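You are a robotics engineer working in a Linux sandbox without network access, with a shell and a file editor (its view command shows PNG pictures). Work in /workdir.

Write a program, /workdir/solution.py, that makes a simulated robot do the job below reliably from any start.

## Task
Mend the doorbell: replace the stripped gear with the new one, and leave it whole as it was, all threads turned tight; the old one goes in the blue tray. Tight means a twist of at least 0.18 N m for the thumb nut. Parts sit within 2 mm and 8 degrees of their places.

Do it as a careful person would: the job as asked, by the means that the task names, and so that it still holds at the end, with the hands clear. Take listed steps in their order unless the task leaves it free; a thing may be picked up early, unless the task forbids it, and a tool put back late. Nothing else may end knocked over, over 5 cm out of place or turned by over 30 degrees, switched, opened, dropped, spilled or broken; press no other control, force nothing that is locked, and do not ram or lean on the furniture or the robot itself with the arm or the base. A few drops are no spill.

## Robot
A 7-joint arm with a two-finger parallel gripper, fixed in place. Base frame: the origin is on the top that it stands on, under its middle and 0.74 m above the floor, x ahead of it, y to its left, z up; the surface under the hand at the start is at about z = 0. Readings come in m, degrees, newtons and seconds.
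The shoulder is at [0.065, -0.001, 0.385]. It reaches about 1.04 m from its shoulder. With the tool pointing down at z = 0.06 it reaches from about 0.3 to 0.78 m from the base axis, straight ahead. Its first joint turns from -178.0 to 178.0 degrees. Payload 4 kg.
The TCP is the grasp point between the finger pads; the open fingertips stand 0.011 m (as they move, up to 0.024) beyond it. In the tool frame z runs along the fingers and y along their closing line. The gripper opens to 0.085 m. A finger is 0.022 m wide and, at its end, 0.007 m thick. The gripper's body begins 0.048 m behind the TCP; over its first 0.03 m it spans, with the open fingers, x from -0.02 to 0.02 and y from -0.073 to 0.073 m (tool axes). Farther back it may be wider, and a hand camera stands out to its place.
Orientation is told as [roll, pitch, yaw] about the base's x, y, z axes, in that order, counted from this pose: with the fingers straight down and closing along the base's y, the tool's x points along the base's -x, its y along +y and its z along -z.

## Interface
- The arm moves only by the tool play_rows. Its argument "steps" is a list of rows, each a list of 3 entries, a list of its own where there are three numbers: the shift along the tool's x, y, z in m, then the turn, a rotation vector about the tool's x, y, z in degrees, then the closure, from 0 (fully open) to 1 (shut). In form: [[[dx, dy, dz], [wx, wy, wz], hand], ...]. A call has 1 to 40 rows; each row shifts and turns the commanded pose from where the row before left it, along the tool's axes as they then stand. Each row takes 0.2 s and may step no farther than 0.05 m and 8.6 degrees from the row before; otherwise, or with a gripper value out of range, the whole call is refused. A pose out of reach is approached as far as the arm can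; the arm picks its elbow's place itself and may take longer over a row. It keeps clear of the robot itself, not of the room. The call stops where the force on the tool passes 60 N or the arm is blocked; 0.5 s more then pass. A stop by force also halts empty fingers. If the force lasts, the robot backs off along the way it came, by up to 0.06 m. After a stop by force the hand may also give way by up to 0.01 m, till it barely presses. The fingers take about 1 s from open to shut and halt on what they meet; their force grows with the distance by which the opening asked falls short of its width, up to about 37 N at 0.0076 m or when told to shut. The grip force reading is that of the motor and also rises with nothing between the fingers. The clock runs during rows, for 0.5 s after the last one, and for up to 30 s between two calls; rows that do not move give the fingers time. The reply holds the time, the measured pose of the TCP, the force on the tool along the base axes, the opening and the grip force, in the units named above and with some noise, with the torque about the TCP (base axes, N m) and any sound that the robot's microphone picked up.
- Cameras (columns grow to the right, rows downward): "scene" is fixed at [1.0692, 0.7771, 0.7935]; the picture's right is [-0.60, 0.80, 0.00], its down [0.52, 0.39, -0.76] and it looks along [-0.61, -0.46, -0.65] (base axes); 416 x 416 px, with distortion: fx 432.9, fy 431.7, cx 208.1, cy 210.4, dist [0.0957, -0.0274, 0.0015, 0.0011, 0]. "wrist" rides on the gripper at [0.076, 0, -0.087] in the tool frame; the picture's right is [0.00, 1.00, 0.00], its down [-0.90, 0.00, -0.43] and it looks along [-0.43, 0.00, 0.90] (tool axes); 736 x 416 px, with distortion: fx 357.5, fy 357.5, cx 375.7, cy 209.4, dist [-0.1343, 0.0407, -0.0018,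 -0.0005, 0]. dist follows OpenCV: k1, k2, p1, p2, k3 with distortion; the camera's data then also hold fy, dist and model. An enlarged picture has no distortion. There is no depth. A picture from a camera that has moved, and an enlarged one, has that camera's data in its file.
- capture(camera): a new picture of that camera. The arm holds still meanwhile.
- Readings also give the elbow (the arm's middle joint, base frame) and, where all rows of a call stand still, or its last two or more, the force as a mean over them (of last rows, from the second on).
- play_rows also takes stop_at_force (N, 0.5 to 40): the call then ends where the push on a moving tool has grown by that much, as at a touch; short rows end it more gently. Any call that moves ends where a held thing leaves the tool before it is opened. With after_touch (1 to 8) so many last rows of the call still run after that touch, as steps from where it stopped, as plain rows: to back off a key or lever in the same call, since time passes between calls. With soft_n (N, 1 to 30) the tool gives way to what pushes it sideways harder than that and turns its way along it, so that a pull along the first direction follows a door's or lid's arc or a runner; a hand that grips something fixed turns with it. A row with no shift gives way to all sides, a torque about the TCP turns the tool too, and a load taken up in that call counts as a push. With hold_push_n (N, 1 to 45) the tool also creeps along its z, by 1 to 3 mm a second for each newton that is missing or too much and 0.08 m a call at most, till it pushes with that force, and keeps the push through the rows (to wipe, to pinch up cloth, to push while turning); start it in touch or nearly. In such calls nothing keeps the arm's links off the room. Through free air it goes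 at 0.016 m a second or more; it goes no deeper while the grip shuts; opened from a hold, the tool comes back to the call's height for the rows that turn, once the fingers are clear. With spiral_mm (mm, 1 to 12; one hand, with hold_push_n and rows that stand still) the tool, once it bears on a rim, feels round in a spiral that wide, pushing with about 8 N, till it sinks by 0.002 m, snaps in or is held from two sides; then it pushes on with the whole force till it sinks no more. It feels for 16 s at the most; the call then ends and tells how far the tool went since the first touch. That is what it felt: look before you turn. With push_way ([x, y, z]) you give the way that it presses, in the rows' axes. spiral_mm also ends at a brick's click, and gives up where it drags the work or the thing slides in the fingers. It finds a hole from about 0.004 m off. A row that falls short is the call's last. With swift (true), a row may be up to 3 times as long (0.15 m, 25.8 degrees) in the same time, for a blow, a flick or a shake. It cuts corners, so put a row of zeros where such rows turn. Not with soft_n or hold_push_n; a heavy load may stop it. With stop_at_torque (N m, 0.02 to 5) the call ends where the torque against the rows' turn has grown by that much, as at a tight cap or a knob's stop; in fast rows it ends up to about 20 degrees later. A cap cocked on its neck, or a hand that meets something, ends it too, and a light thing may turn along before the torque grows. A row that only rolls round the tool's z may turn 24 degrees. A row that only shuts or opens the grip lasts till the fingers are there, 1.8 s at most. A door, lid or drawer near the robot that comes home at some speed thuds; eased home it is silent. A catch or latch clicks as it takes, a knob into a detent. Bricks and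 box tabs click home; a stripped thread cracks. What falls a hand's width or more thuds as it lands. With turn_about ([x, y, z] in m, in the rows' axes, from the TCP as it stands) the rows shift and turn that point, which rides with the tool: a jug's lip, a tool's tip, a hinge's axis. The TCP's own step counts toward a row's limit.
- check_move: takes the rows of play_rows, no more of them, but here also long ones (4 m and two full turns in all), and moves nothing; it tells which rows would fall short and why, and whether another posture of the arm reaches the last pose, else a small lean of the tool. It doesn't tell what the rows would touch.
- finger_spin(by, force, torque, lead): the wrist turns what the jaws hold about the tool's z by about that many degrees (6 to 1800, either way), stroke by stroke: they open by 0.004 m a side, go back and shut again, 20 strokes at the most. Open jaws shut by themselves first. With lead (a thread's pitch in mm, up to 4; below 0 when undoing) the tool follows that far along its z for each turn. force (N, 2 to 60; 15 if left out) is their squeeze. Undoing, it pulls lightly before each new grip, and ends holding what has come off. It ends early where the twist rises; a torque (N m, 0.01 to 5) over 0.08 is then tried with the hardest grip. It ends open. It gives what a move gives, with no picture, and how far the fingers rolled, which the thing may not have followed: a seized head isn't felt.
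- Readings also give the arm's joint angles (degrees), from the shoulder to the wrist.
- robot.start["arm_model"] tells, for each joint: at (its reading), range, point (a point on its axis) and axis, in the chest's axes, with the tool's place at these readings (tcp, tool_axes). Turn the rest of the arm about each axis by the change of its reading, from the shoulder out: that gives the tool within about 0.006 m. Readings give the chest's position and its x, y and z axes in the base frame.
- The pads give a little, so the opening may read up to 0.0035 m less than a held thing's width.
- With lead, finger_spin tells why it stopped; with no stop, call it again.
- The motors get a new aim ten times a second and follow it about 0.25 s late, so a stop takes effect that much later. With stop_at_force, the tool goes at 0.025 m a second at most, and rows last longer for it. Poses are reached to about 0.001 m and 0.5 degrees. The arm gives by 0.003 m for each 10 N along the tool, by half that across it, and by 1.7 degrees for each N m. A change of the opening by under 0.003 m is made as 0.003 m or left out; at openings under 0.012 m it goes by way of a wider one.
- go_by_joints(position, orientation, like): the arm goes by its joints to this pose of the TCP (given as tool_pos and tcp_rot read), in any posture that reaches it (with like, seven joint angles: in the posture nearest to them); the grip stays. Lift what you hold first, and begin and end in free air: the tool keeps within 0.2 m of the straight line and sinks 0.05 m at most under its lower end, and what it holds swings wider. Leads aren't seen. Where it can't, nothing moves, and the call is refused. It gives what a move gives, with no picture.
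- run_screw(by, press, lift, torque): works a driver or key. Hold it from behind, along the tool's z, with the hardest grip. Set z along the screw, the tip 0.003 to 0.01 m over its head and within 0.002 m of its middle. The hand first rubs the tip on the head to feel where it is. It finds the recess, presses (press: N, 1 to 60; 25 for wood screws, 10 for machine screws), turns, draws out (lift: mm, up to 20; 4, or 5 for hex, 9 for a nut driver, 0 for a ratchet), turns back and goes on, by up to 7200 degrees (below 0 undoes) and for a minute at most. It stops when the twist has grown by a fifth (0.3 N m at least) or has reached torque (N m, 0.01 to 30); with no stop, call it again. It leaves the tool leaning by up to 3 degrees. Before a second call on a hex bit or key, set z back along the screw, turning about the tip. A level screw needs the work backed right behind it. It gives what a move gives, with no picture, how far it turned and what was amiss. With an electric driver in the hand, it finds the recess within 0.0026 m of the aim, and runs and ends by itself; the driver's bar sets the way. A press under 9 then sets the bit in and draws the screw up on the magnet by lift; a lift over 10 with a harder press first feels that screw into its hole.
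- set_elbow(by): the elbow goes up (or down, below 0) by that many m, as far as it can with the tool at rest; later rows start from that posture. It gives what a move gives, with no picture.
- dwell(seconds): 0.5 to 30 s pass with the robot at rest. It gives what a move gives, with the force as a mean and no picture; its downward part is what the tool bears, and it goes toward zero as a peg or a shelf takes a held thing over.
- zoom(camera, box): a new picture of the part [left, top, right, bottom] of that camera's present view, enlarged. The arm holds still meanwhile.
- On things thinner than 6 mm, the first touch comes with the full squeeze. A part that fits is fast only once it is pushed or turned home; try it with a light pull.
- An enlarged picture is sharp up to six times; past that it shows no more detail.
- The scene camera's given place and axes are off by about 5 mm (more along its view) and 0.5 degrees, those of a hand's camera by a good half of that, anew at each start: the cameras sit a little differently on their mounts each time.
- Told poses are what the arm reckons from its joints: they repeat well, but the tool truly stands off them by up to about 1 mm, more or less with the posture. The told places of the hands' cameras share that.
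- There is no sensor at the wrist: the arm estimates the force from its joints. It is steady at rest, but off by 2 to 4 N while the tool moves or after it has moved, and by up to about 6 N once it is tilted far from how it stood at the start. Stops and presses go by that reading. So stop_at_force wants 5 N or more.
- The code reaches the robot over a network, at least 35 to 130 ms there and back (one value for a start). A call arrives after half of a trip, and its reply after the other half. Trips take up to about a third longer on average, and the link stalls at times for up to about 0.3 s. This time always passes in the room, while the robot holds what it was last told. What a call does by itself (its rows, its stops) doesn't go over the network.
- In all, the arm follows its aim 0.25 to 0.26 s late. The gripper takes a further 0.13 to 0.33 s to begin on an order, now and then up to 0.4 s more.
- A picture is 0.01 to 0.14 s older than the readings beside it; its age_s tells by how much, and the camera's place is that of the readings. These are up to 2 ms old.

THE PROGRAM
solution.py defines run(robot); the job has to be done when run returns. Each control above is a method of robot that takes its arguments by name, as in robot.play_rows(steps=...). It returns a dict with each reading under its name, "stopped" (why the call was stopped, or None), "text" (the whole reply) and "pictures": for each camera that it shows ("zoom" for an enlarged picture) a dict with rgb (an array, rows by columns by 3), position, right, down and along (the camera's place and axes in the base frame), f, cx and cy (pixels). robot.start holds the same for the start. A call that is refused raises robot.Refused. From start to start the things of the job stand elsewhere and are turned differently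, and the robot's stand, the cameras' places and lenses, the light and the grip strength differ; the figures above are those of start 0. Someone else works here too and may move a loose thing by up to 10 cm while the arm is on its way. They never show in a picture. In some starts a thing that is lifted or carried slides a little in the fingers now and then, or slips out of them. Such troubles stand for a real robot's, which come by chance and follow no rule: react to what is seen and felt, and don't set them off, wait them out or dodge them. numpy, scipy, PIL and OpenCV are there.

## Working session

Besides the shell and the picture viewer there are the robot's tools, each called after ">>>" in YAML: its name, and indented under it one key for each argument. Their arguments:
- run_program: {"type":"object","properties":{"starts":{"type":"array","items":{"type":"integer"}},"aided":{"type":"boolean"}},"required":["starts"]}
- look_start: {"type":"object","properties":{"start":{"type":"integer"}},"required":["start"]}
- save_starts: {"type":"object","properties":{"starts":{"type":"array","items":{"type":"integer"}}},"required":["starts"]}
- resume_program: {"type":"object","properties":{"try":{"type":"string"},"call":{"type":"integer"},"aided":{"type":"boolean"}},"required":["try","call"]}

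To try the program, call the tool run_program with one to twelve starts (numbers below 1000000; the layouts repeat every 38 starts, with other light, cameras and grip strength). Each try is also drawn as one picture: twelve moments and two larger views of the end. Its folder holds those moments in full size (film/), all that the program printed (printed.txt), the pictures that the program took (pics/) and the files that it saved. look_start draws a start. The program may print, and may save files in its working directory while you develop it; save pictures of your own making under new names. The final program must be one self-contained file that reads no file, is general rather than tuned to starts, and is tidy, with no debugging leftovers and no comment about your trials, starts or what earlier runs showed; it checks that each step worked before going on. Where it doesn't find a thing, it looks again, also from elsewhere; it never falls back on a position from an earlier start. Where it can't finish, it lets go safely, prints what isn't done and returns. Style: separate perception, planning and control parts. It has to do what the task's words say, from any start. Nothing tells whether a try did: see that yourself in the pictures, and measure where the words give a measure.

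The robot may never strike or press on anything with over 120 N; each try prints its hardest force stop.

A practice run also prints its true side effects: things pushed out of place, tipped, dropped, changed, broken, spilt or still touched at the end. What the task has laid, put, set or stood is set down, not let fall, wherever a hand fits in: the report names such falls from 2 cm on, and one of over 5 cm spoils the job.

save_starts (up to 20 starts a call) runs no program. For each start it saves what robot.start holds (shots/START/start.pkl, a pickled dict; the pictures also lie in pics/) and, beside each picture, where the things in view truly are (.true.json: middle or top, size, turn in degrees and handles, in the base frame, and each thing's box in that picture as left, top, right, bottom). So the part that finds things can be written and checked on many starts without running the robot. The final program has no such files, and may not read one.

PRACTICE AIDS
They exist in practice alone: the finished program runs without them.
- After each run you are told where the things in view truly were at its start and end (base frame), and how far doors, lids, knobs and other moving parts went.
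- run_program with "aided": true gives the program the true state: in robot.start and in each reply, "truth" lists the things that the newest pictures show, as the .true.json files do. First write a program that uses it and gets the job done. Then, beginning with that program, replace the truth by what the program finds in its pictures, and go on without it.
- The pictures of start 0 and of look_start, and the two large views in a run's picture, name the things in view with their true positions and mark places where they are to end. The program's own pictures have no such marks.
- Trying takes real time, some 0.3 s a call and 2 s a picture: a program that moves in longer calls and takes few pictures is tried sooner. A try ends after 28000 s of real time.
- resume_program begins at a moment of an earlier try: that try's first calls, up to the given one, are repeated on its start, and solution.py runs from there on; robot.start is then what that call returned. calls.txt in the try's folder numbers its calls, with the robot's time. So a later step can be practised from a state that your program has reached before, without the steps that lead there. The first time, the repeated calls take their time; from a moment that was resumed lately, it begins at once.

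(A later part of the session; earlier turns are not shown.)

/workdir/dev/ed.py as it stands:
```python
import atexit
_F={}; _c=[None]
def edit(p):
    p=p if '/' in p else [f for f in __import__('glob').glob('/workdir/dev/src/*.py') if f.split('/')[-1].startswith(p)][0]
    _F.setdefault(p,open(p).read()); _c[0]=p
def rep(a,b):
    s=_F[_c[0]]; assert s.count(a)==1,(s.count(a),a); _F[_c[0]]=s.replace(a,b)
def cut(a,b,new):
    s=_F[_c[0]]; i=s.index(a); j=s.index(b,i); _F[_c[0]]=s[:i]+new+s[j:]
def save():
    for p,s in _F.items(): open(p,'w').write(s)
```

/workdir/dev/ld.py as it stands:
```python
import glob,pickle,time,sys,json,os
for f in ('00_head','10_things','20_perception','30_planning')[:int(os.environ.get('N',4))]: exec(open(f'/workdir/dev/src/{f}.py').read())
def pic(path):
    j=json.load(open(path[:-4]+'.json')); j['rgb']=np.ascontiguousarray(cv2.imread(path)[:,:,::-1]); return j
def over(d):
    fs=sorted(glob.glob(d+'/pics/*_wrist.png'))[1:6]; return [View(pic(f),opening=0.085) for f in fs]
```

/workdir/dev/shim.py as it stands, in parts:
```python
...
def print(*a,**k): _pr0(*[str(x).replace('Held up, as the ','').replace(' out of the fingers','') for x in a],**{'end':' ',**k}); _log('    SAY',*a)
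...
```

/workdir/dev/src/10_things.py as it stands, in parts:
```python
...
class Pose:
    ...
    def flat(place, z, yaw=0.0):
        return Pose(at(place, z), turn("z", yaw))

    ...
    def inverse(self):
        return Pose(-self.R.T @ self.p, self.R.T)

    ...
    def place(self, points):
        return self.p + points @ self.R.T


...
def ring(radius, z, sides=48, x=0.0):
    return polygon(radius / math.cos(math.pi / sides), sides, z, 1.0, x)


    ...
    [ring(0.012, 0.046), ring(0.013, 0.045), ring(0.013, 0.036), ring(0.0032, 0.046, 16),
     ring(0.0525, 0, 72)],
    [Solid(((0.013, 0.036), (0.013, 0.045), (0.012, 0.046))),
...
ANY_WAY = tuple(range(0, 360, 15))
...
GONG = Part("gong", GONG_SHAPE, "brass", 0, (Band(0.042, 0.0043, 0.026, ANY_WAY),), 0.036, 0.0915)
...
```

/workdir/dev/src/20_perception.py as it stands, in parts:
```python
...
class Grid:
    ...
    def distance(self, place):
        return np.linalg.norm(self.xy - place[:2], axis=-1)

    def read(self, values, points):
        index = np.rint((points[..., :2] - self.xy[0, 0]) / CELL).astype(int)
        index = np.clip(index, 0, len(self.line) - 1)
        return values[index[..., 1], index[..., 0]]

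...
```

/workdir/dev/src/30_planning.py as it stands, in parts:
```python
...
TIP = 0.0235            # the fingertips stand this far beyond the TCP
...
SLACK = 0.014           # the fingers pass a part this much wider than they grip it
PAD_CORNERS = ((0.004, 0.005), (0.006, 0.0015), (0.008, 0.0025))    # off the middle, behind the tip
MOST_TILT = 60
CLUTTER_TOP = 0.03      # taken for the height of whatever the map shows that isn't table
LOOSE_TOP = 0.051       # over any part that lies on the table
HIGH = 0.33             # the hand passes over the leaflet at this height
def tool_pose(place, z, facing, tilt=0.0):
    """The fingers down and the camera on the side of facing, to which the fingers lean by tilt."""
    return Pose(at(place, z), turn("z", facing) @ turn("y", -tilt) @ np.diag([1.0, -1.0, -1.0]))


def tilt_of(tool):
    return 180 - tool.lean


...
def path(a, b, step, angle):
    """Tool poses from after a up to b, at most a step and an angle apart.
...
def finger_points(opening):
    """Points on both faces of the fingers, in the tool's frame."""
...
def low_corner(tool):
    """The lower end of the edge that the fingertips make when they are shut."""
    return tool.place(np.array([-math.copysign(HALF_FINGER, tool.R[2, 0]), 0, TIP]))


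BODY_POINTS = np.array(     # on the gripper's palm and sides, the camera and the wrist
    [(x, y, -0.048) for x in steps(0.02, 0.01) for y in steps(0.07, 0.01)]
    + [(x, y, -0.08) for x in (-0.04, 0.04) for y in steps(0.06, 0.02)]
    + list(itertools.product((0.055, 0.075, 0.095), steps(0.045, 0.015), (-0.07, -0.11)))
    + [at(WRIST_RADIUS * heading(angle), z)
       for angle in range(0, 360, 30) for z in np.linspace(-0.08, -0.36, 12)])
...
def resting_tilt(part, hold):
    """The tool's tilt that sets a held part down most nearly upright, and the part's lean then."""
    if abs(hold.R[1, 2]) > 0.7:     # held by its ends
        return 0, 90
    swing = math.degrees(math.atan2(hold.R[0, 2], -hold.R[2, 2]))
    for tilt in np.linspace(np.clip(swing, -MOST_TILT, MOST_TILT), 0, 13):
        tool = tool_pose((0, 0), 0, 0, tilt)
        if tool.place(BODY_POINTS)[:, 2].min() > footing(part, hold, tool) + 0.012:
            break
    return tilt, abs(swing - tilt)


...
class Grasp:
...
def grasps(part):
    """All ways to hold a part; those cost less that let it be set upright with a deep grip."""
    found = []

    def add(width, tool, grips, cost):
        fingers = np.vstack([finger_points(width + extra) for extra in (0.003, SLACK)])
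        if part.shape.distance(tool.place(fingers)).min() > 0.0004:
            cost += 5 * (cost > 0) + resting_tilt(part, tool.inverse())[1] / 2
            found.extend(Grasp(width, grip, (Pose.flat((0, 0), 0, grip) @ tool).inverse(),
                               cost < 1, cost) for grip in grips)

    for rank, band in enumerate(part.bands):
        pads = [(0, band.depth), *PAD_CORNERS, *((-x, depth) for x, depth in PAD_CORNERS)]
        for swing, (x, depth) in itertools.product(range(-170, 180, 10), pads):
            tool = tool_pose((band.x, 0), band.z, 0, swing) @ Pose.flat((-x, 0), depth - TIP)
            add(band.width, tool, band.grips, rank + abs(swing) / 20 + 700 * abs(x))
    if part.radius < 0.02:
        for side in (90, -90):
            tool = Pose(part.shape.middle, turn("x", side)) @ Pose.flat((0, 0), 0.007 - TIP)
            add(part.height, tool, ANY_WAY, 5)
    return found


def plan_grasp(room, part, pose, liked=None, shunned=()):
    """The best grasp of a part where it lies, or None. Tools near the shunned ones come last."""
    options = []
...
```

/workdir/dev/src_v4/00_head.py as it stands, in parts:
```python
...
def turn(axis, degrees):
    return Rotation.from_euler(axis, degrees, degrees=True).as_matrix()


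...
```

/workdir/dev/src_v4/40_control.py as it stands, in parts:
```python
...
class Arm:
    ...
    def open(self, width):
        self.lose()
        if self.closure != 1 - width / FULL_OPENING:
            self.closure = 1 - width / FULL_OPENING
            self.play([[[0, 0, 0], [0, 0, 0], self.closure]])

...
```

View /workdir/dev/a.png

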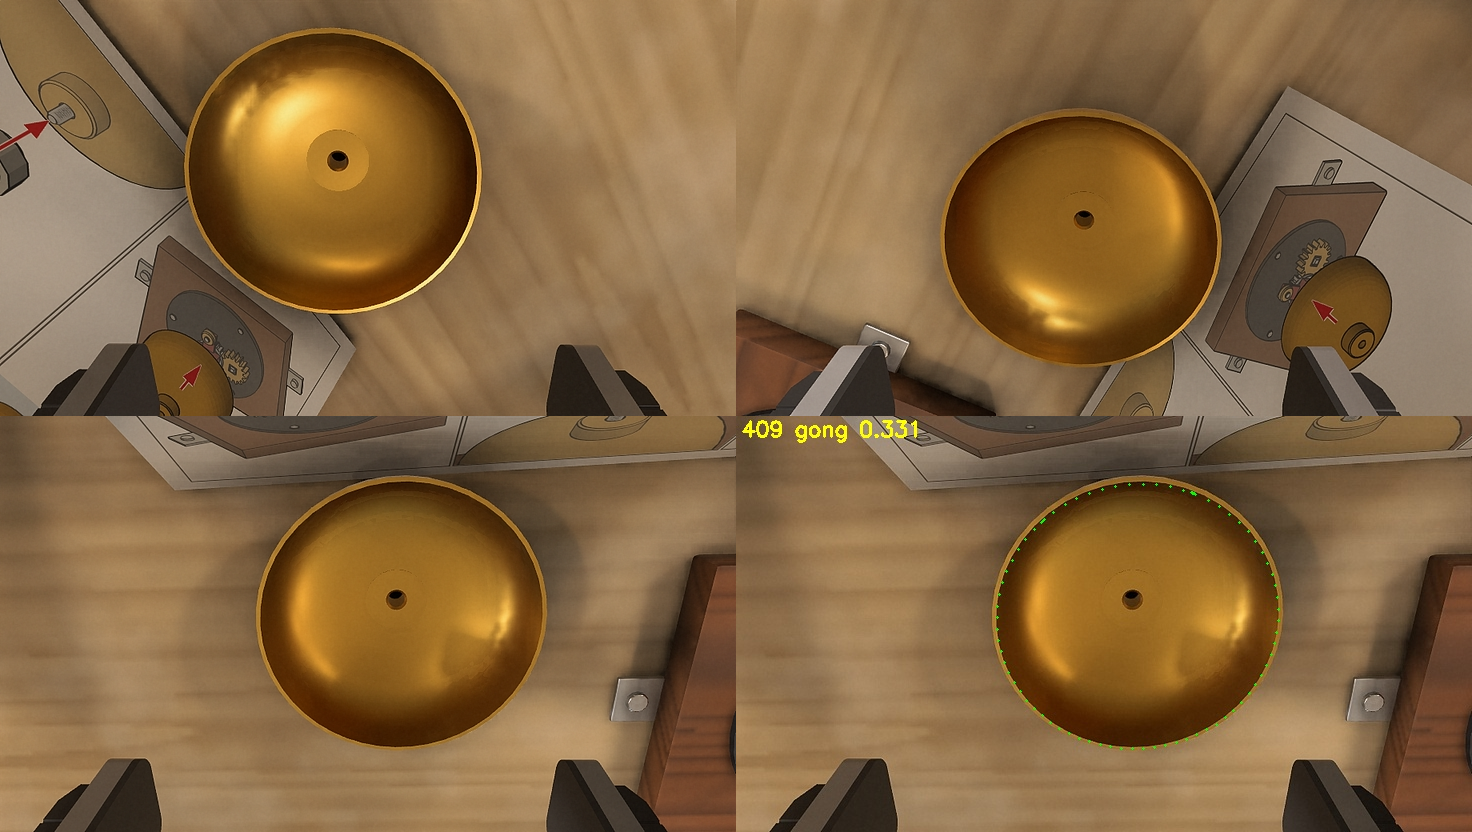

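```bash
cd /workdir && cp -r dev/src dev/src_v5 && cat > /tmp/e.py <<'EOF'
exec(open('/workdir/dev/ed.py').read())
edit('10')
rep('''     ring(0.0525, 0, 72)],''','''     ring(0.0525, 0, 72), ring(0.051, 0, 72)],''')
save()
edit('30')
rep('''MOST_TILT = 60
''','''MOST_TILT = 60
GONG_TILT = 72          # what it takes to set down a gong so that it falls on its rim
''')
rep('''    for tilt in np.linspace(np.clip(swing, -MOST_TILT, MOST_TILT), 0, 13):''',
'''    most = GONG_TILT if part is GONG else MOST_TILT
    for tilt in np.linspace(np.clip(swing, -most, most), 0, 13):''')
cut('''    def add(width, tool, grips, cost):''','''    for rank, band in''','''    def add(width, tool, grips, cost, hollow=False):
        fingers = np.vstack([finger_points(width + extra) for extra in (0.003, SLACK)])
        if hollow or part.shape.distance(tool.place(fingers)).min() > 0.0004:
            cost += 5 * (cost > 0) + resting_tilt(part, tool.inverse())[1] / 2
            found.extend(Grasp(width, grip, (Pose.flat((0, 0), 0, grip) @ tool).inverse(),
                               cost < 1, cost) for grip in grips)

''')
rep('''            add(part.height, tool, ANY_WAY, 5)
''','''            add(part.height, tool, ANY_WAY, 5)
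    if part is GONG:    # where it lies on its back, it is pinched by its wall
        for y in (-0.051, 0.051):
            tool = tool_pose((0, y), 0.005, 0, 130) @ Pose.flat((-0.0045, 0), 0.008 - TIP)
            add(0.005, tool, ANY_WAY, 5, hollow=True)
''')
save()
EOF
python /tmp/e.py; cat dev/x.sh; for r in 039_start178 039_start174 038_start166; do grep -A9 INJECT runs/$r/log.txt | tail -10 | grep -E "^[0-9]|TRUE" | cut -c1-130; grep "FIT nut" runs/$r/log.txt | head -3; done
cat > /tmp/q.py <<'EOF'
import sys; sys.path.insert(0,'dev')
from ld import *
for g in grasps(GONG)[-48::24]:
    P=Pose(np.array([0.6,0,0.046]),turn('x',180)); t=g.tool(P); print(tilt_of(t),t.R[2,0],resting_tilt(GONG,g.hold),t.place(BODY_POINTS)[:,2].min(),low_corner(t))
EOF
python /tmp/q.py
```

```text
#!/bin/bash
# x.sh experiment.py : solution.py = src + experiment
cd /workdir; cat dev/src/*.py $1 > solution.py
117 lay_aside/park/set_down/travel/_move steps=1 t 236.1 [0.5216, -0.2029, 0.1658] [-0.1, 0.0, 164.3] F [0.6, -1.0, -0.7] Tz 0.09 
        TRUE new gear (0.527, -0.327, 0.004) 16.0 0 0.0
        TRUE brass gong (0.58, -0.314, 0.024) -57.0 179 0.0
118 lay_aside/park/set_down/travel/_move steps=1 t 237.7 [0.5216, -0.2028, 0.1657] [-0.1, 0.0, 164.3] F [0.6, -0.9, -0.7] Tz 0.09 
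        TRUE brass gong (0.581, -0.315, 0.023) -58.0 180 0.0
119 persist/recover/let_go/open steps=1 t 239.1 [0.5216, -0.2028, 0.1657] [-0.1, 0.0, 164.3] F [0.5, -0.9, -0.6] Tz 0.09 w 0.03 j3
120 persist/recover/feel steps=8 stop_at_forc=20 t 241.3 [0.5216, -0.2027, 0.1956] [-0.1, 0.1, 164.3] F [-0.9, -0.2, -2.5] Tz -0.0
121 guesses/search/look_round/open steps=1 t 242.9 [0.5216, -0.2026, 0.1955] [-0.1, 0.0, 164.3] F [-0.9, -0.3, -2.5] Tz -0.04 w 0.
    FIT nut [ 0.6023 -0.1616  0.0807] yaw -14.8 lean 0.0 score 0.188 d [-0.7  0.4 -1.3] cpu 0.2 ERR [ 1.3  1.4 -0.9] yaw 0.2 truetilt 0
    FIT nut [ 0.5992 -0.1634  0.0809] yaw -15.3 lean 0.0 score 0.218 d [-3.8 -1.4 -1.1] cpu 0.2 ERR [-1.8 -0.4 -0.6] yaw -0.3 truetilt 0
    FIT nut [ 0.6029 -0.1648  0.0813] yaw -15.0 lean 0.0 score 0.237 d [-0.1 -2.8 -0.7] cpu 0.2 ERR [ 1.9 -1.8 -0.2] yaw -0.0 truetilt 0
389 persist/put_on/slide_on/travel/_move steps=1 t 709.3 [0.6161, -0.0561, 0.167] [0.1, 0.1, 116.1] F [0.2, 1.5, -1.4] Tz -0.02 w 
        TRUE new gear (0.586, -0.006, 0.031) 131.0 0 0.027
        TRUE brass gong (0.663, -0.176, 0.027) -152.0 154 -0.026
        TRUE leaflet (0.487, -0.197, 0.133) 137.0 0 0.0
390 persist/put_on/slide_on/travel/_move steps=1 t 710.9 [0.616, -0.0561, 0.1667] [0.1, 0.1, 116.1] F [0.3, 1.3, -1.4] Tz -0.01 w 
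        TRUE brass gong (0.676, -0.176, 0.023) -108.0 180 0.0
391 persist/recover/let_go/open steps=1 t 712.3 [0.616, -0.056, 0.1667] [0.1, 0.1, 116.1] F [0.3, 1.3, -1.4] Tz -0.02 w 0.03 j3 22
392 persist/recover/feel steps=8 stop_at_forc=20 t 714.5 [0.616, -0.0559, 0.1965] [0.1, 0.1, 116.1] F [0.0, 1.6, -2.2] Tz -0.12 w 
    FIT nut [0.5658 0.0103 0.0864] yaw 15.3 lean 0.0 score 0.219 d [ 1.8 -4.7  4.4] cpu 0.2 ERR [-0.2 -3.7  4.8] yaw 0.3 truetilt 0
    FIT nut [0.5677 0.017  0.0864] yaw 13.8 lean 0.0 score 0.206 d [3.7 2.  4.4] cpu 0.2 ERR [1.7 3.  4.8] yaw -1.2 truetilt 0
    FIT nut [0.561  0.0145 0.0862] yaw -15.5 lean 0.0 score 0.240 d [-3.  -0.5  4.2] cpu 0.2 ERR [-5.   0.5  4.6] yaw -0.5 truetilt 0
104 park/set_down/travel/_move/_drop steps=1 t 211.5 [0.6244, -0.1477, 0.165] [0.1, 0.1, -179.5] F [0.4, 0.3, -1.1] Tz 0.2 w 0.046
        TRUE new gear (0.736, -0.138, 0.004) -153.0 0 0.0
        TRUE brass gong (0.746, -0.11, 0.03) 86.0 161 -0.015
        TRUE thumb nut (0.674, -0.082, 0.012) -137.0 0 0.0
105 park/set_down/travel/_move/_drop steps=1 t 213.1 [0.6244, -0.1476, 0.1648] [0.1, 0.1, -179.5] F [0.4, 0.3, -1.1] Tz 0.19 w 0.0
        TRUE new gear (0.736, -0.139, 0.004) -156.0 0 0.0
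        TRUE brass gong (0.763, -0.106, 0.023) 108.0 180 0.0
106 persist/recover/let_go/open steps=1 t 214.4 [0.6243, -0.1476, 0.1648] [0.1, 0.1, -179.5] F [0.4, 0.4, -1.0] Tz 0.2 w 0.03 j3 -
    FIT nut [ 0.5312 -0.0185  0.08  ] yaw -14.3 lean 0.0 score 0.222 d [ 0.2  2.5 -2. ] cpu 0.2 ERR [ 1.2  2.5 -1.5] yaw 0.7 truetilt 0
    FIT nut [ 0.533  -0.0224  0.0805] yaw -14.3 lean 0.0 score 0.202 d [ 2.  -1.4 -1.5] cpu 0.2 ERR [ 3.  -1.4 -1.1] yaw 0.7 truetilt 0
    FIT nut [ 0.5297 -0.021   0.0809] yaw 15.8 lean 0.0 score 0.199 d [-1.3 -0.  -1.1] cpu 0.2 ERR [-0.3 -0.  -0.6] yaw 0.8 truetilt 0
50.0 -0.766044443118978 (np.float64(72.0), np.float64(58.0)) 0.026631318525931594 [0.60195024 0.051      0.03087841]
50.0 -0.766044443118978 (np.float64(72.0), np.float64(58.0)) 0.02663131852593161 [ 0.60195024 -0.051       0.03087841]
```

```bash
cd /workdir; ls dev dev/src runs | head -120; wc -l dev/src/*; cat dev/build.sh; cat dev/x.sh
```

```text
dev:
a.png
b.png
build.sh
chk.py
core_test.py
e1.py
ed.py
errs.py
j7.py
ld.py
lib.py
m0.png
m1.png
m2.png
m3.png
mont.py
montage.py
near.sh
picks.py
pk.py
shim.py
src
src_v1
src_v2
src_v3
src_v4
src_v5
stress.py
stress2.py
t_cal.py
t_col.py
t_dims.py
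t_fit.py
t_ins.py
t_ins2.py
t_ins3.py
t_loc.py
t_mc.py
t_mem.py
t_over.py
t_plan.py
t_prof.py
t_rect.py
t_scene.py
t_survey.py
t_tmp.py
tl.sh
x.sh
x1.py
x2.py
x3.py
x4.py
x5.py
x6.py
x7.py
x8.py

dev/src:
00_head.py
10_things.py
20_perception.py
30_planning.py
40_control.py
50_job.py

runs:
002_start1
004_start10
005_start10
006_start10
007_start10
008_start10
009_start10
010_start10
011_start10
012_start10
013_start0
013_start13
013_start17
013_start18
013_start20
013_start22
013_start24
013_start27
013_start3
013_start31
013_start33
013_start6
014_start0
014_start1
014_start10
014_start11
014_start2
014_start3
014_start4
014_start5
014_start6
014_start7
014_start8
014_start9
015_start0
015_start13
015_start20
015_start6
016_start0
016_start1
016_start13
016_start15
016_start2
016_start20
016_start24
016_start3
016_start4
016_start5
016_start7
016_start8
017_start4
018_start0
   65 dev/src/00_head.py
  270 dev/src/10_things.py
  402 dev/src/20_perception.py
  388 dev/src/30_planning.py
  177 dev/src/40_control.py
  520 dev/src/50_job.py
 1822 total
#!/bin/bash
# build.sh [shim [prob forced seed]]
cd /workdir; cat dev/src/*.py > solution.py; python -m pyflakes solution.py 2>/dev/null
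[ "$1" = shim ] && cat dev/shim.py >> solution.py
[ -n "$2" ] && sed "s/PROB/$2/; s/'FORCED'/'$3'/; s/SEED/${4:-0}/" dev/stress.py >> solution.py
python -c "import ast;ast.parse(open('solution.py').read())"; wc -l solution.py
#!/bin/bash
# x.sh experiment.py : solution.py = src + experiment
cd /workdir; cat dev/src/*.py $1 > solution.py
```

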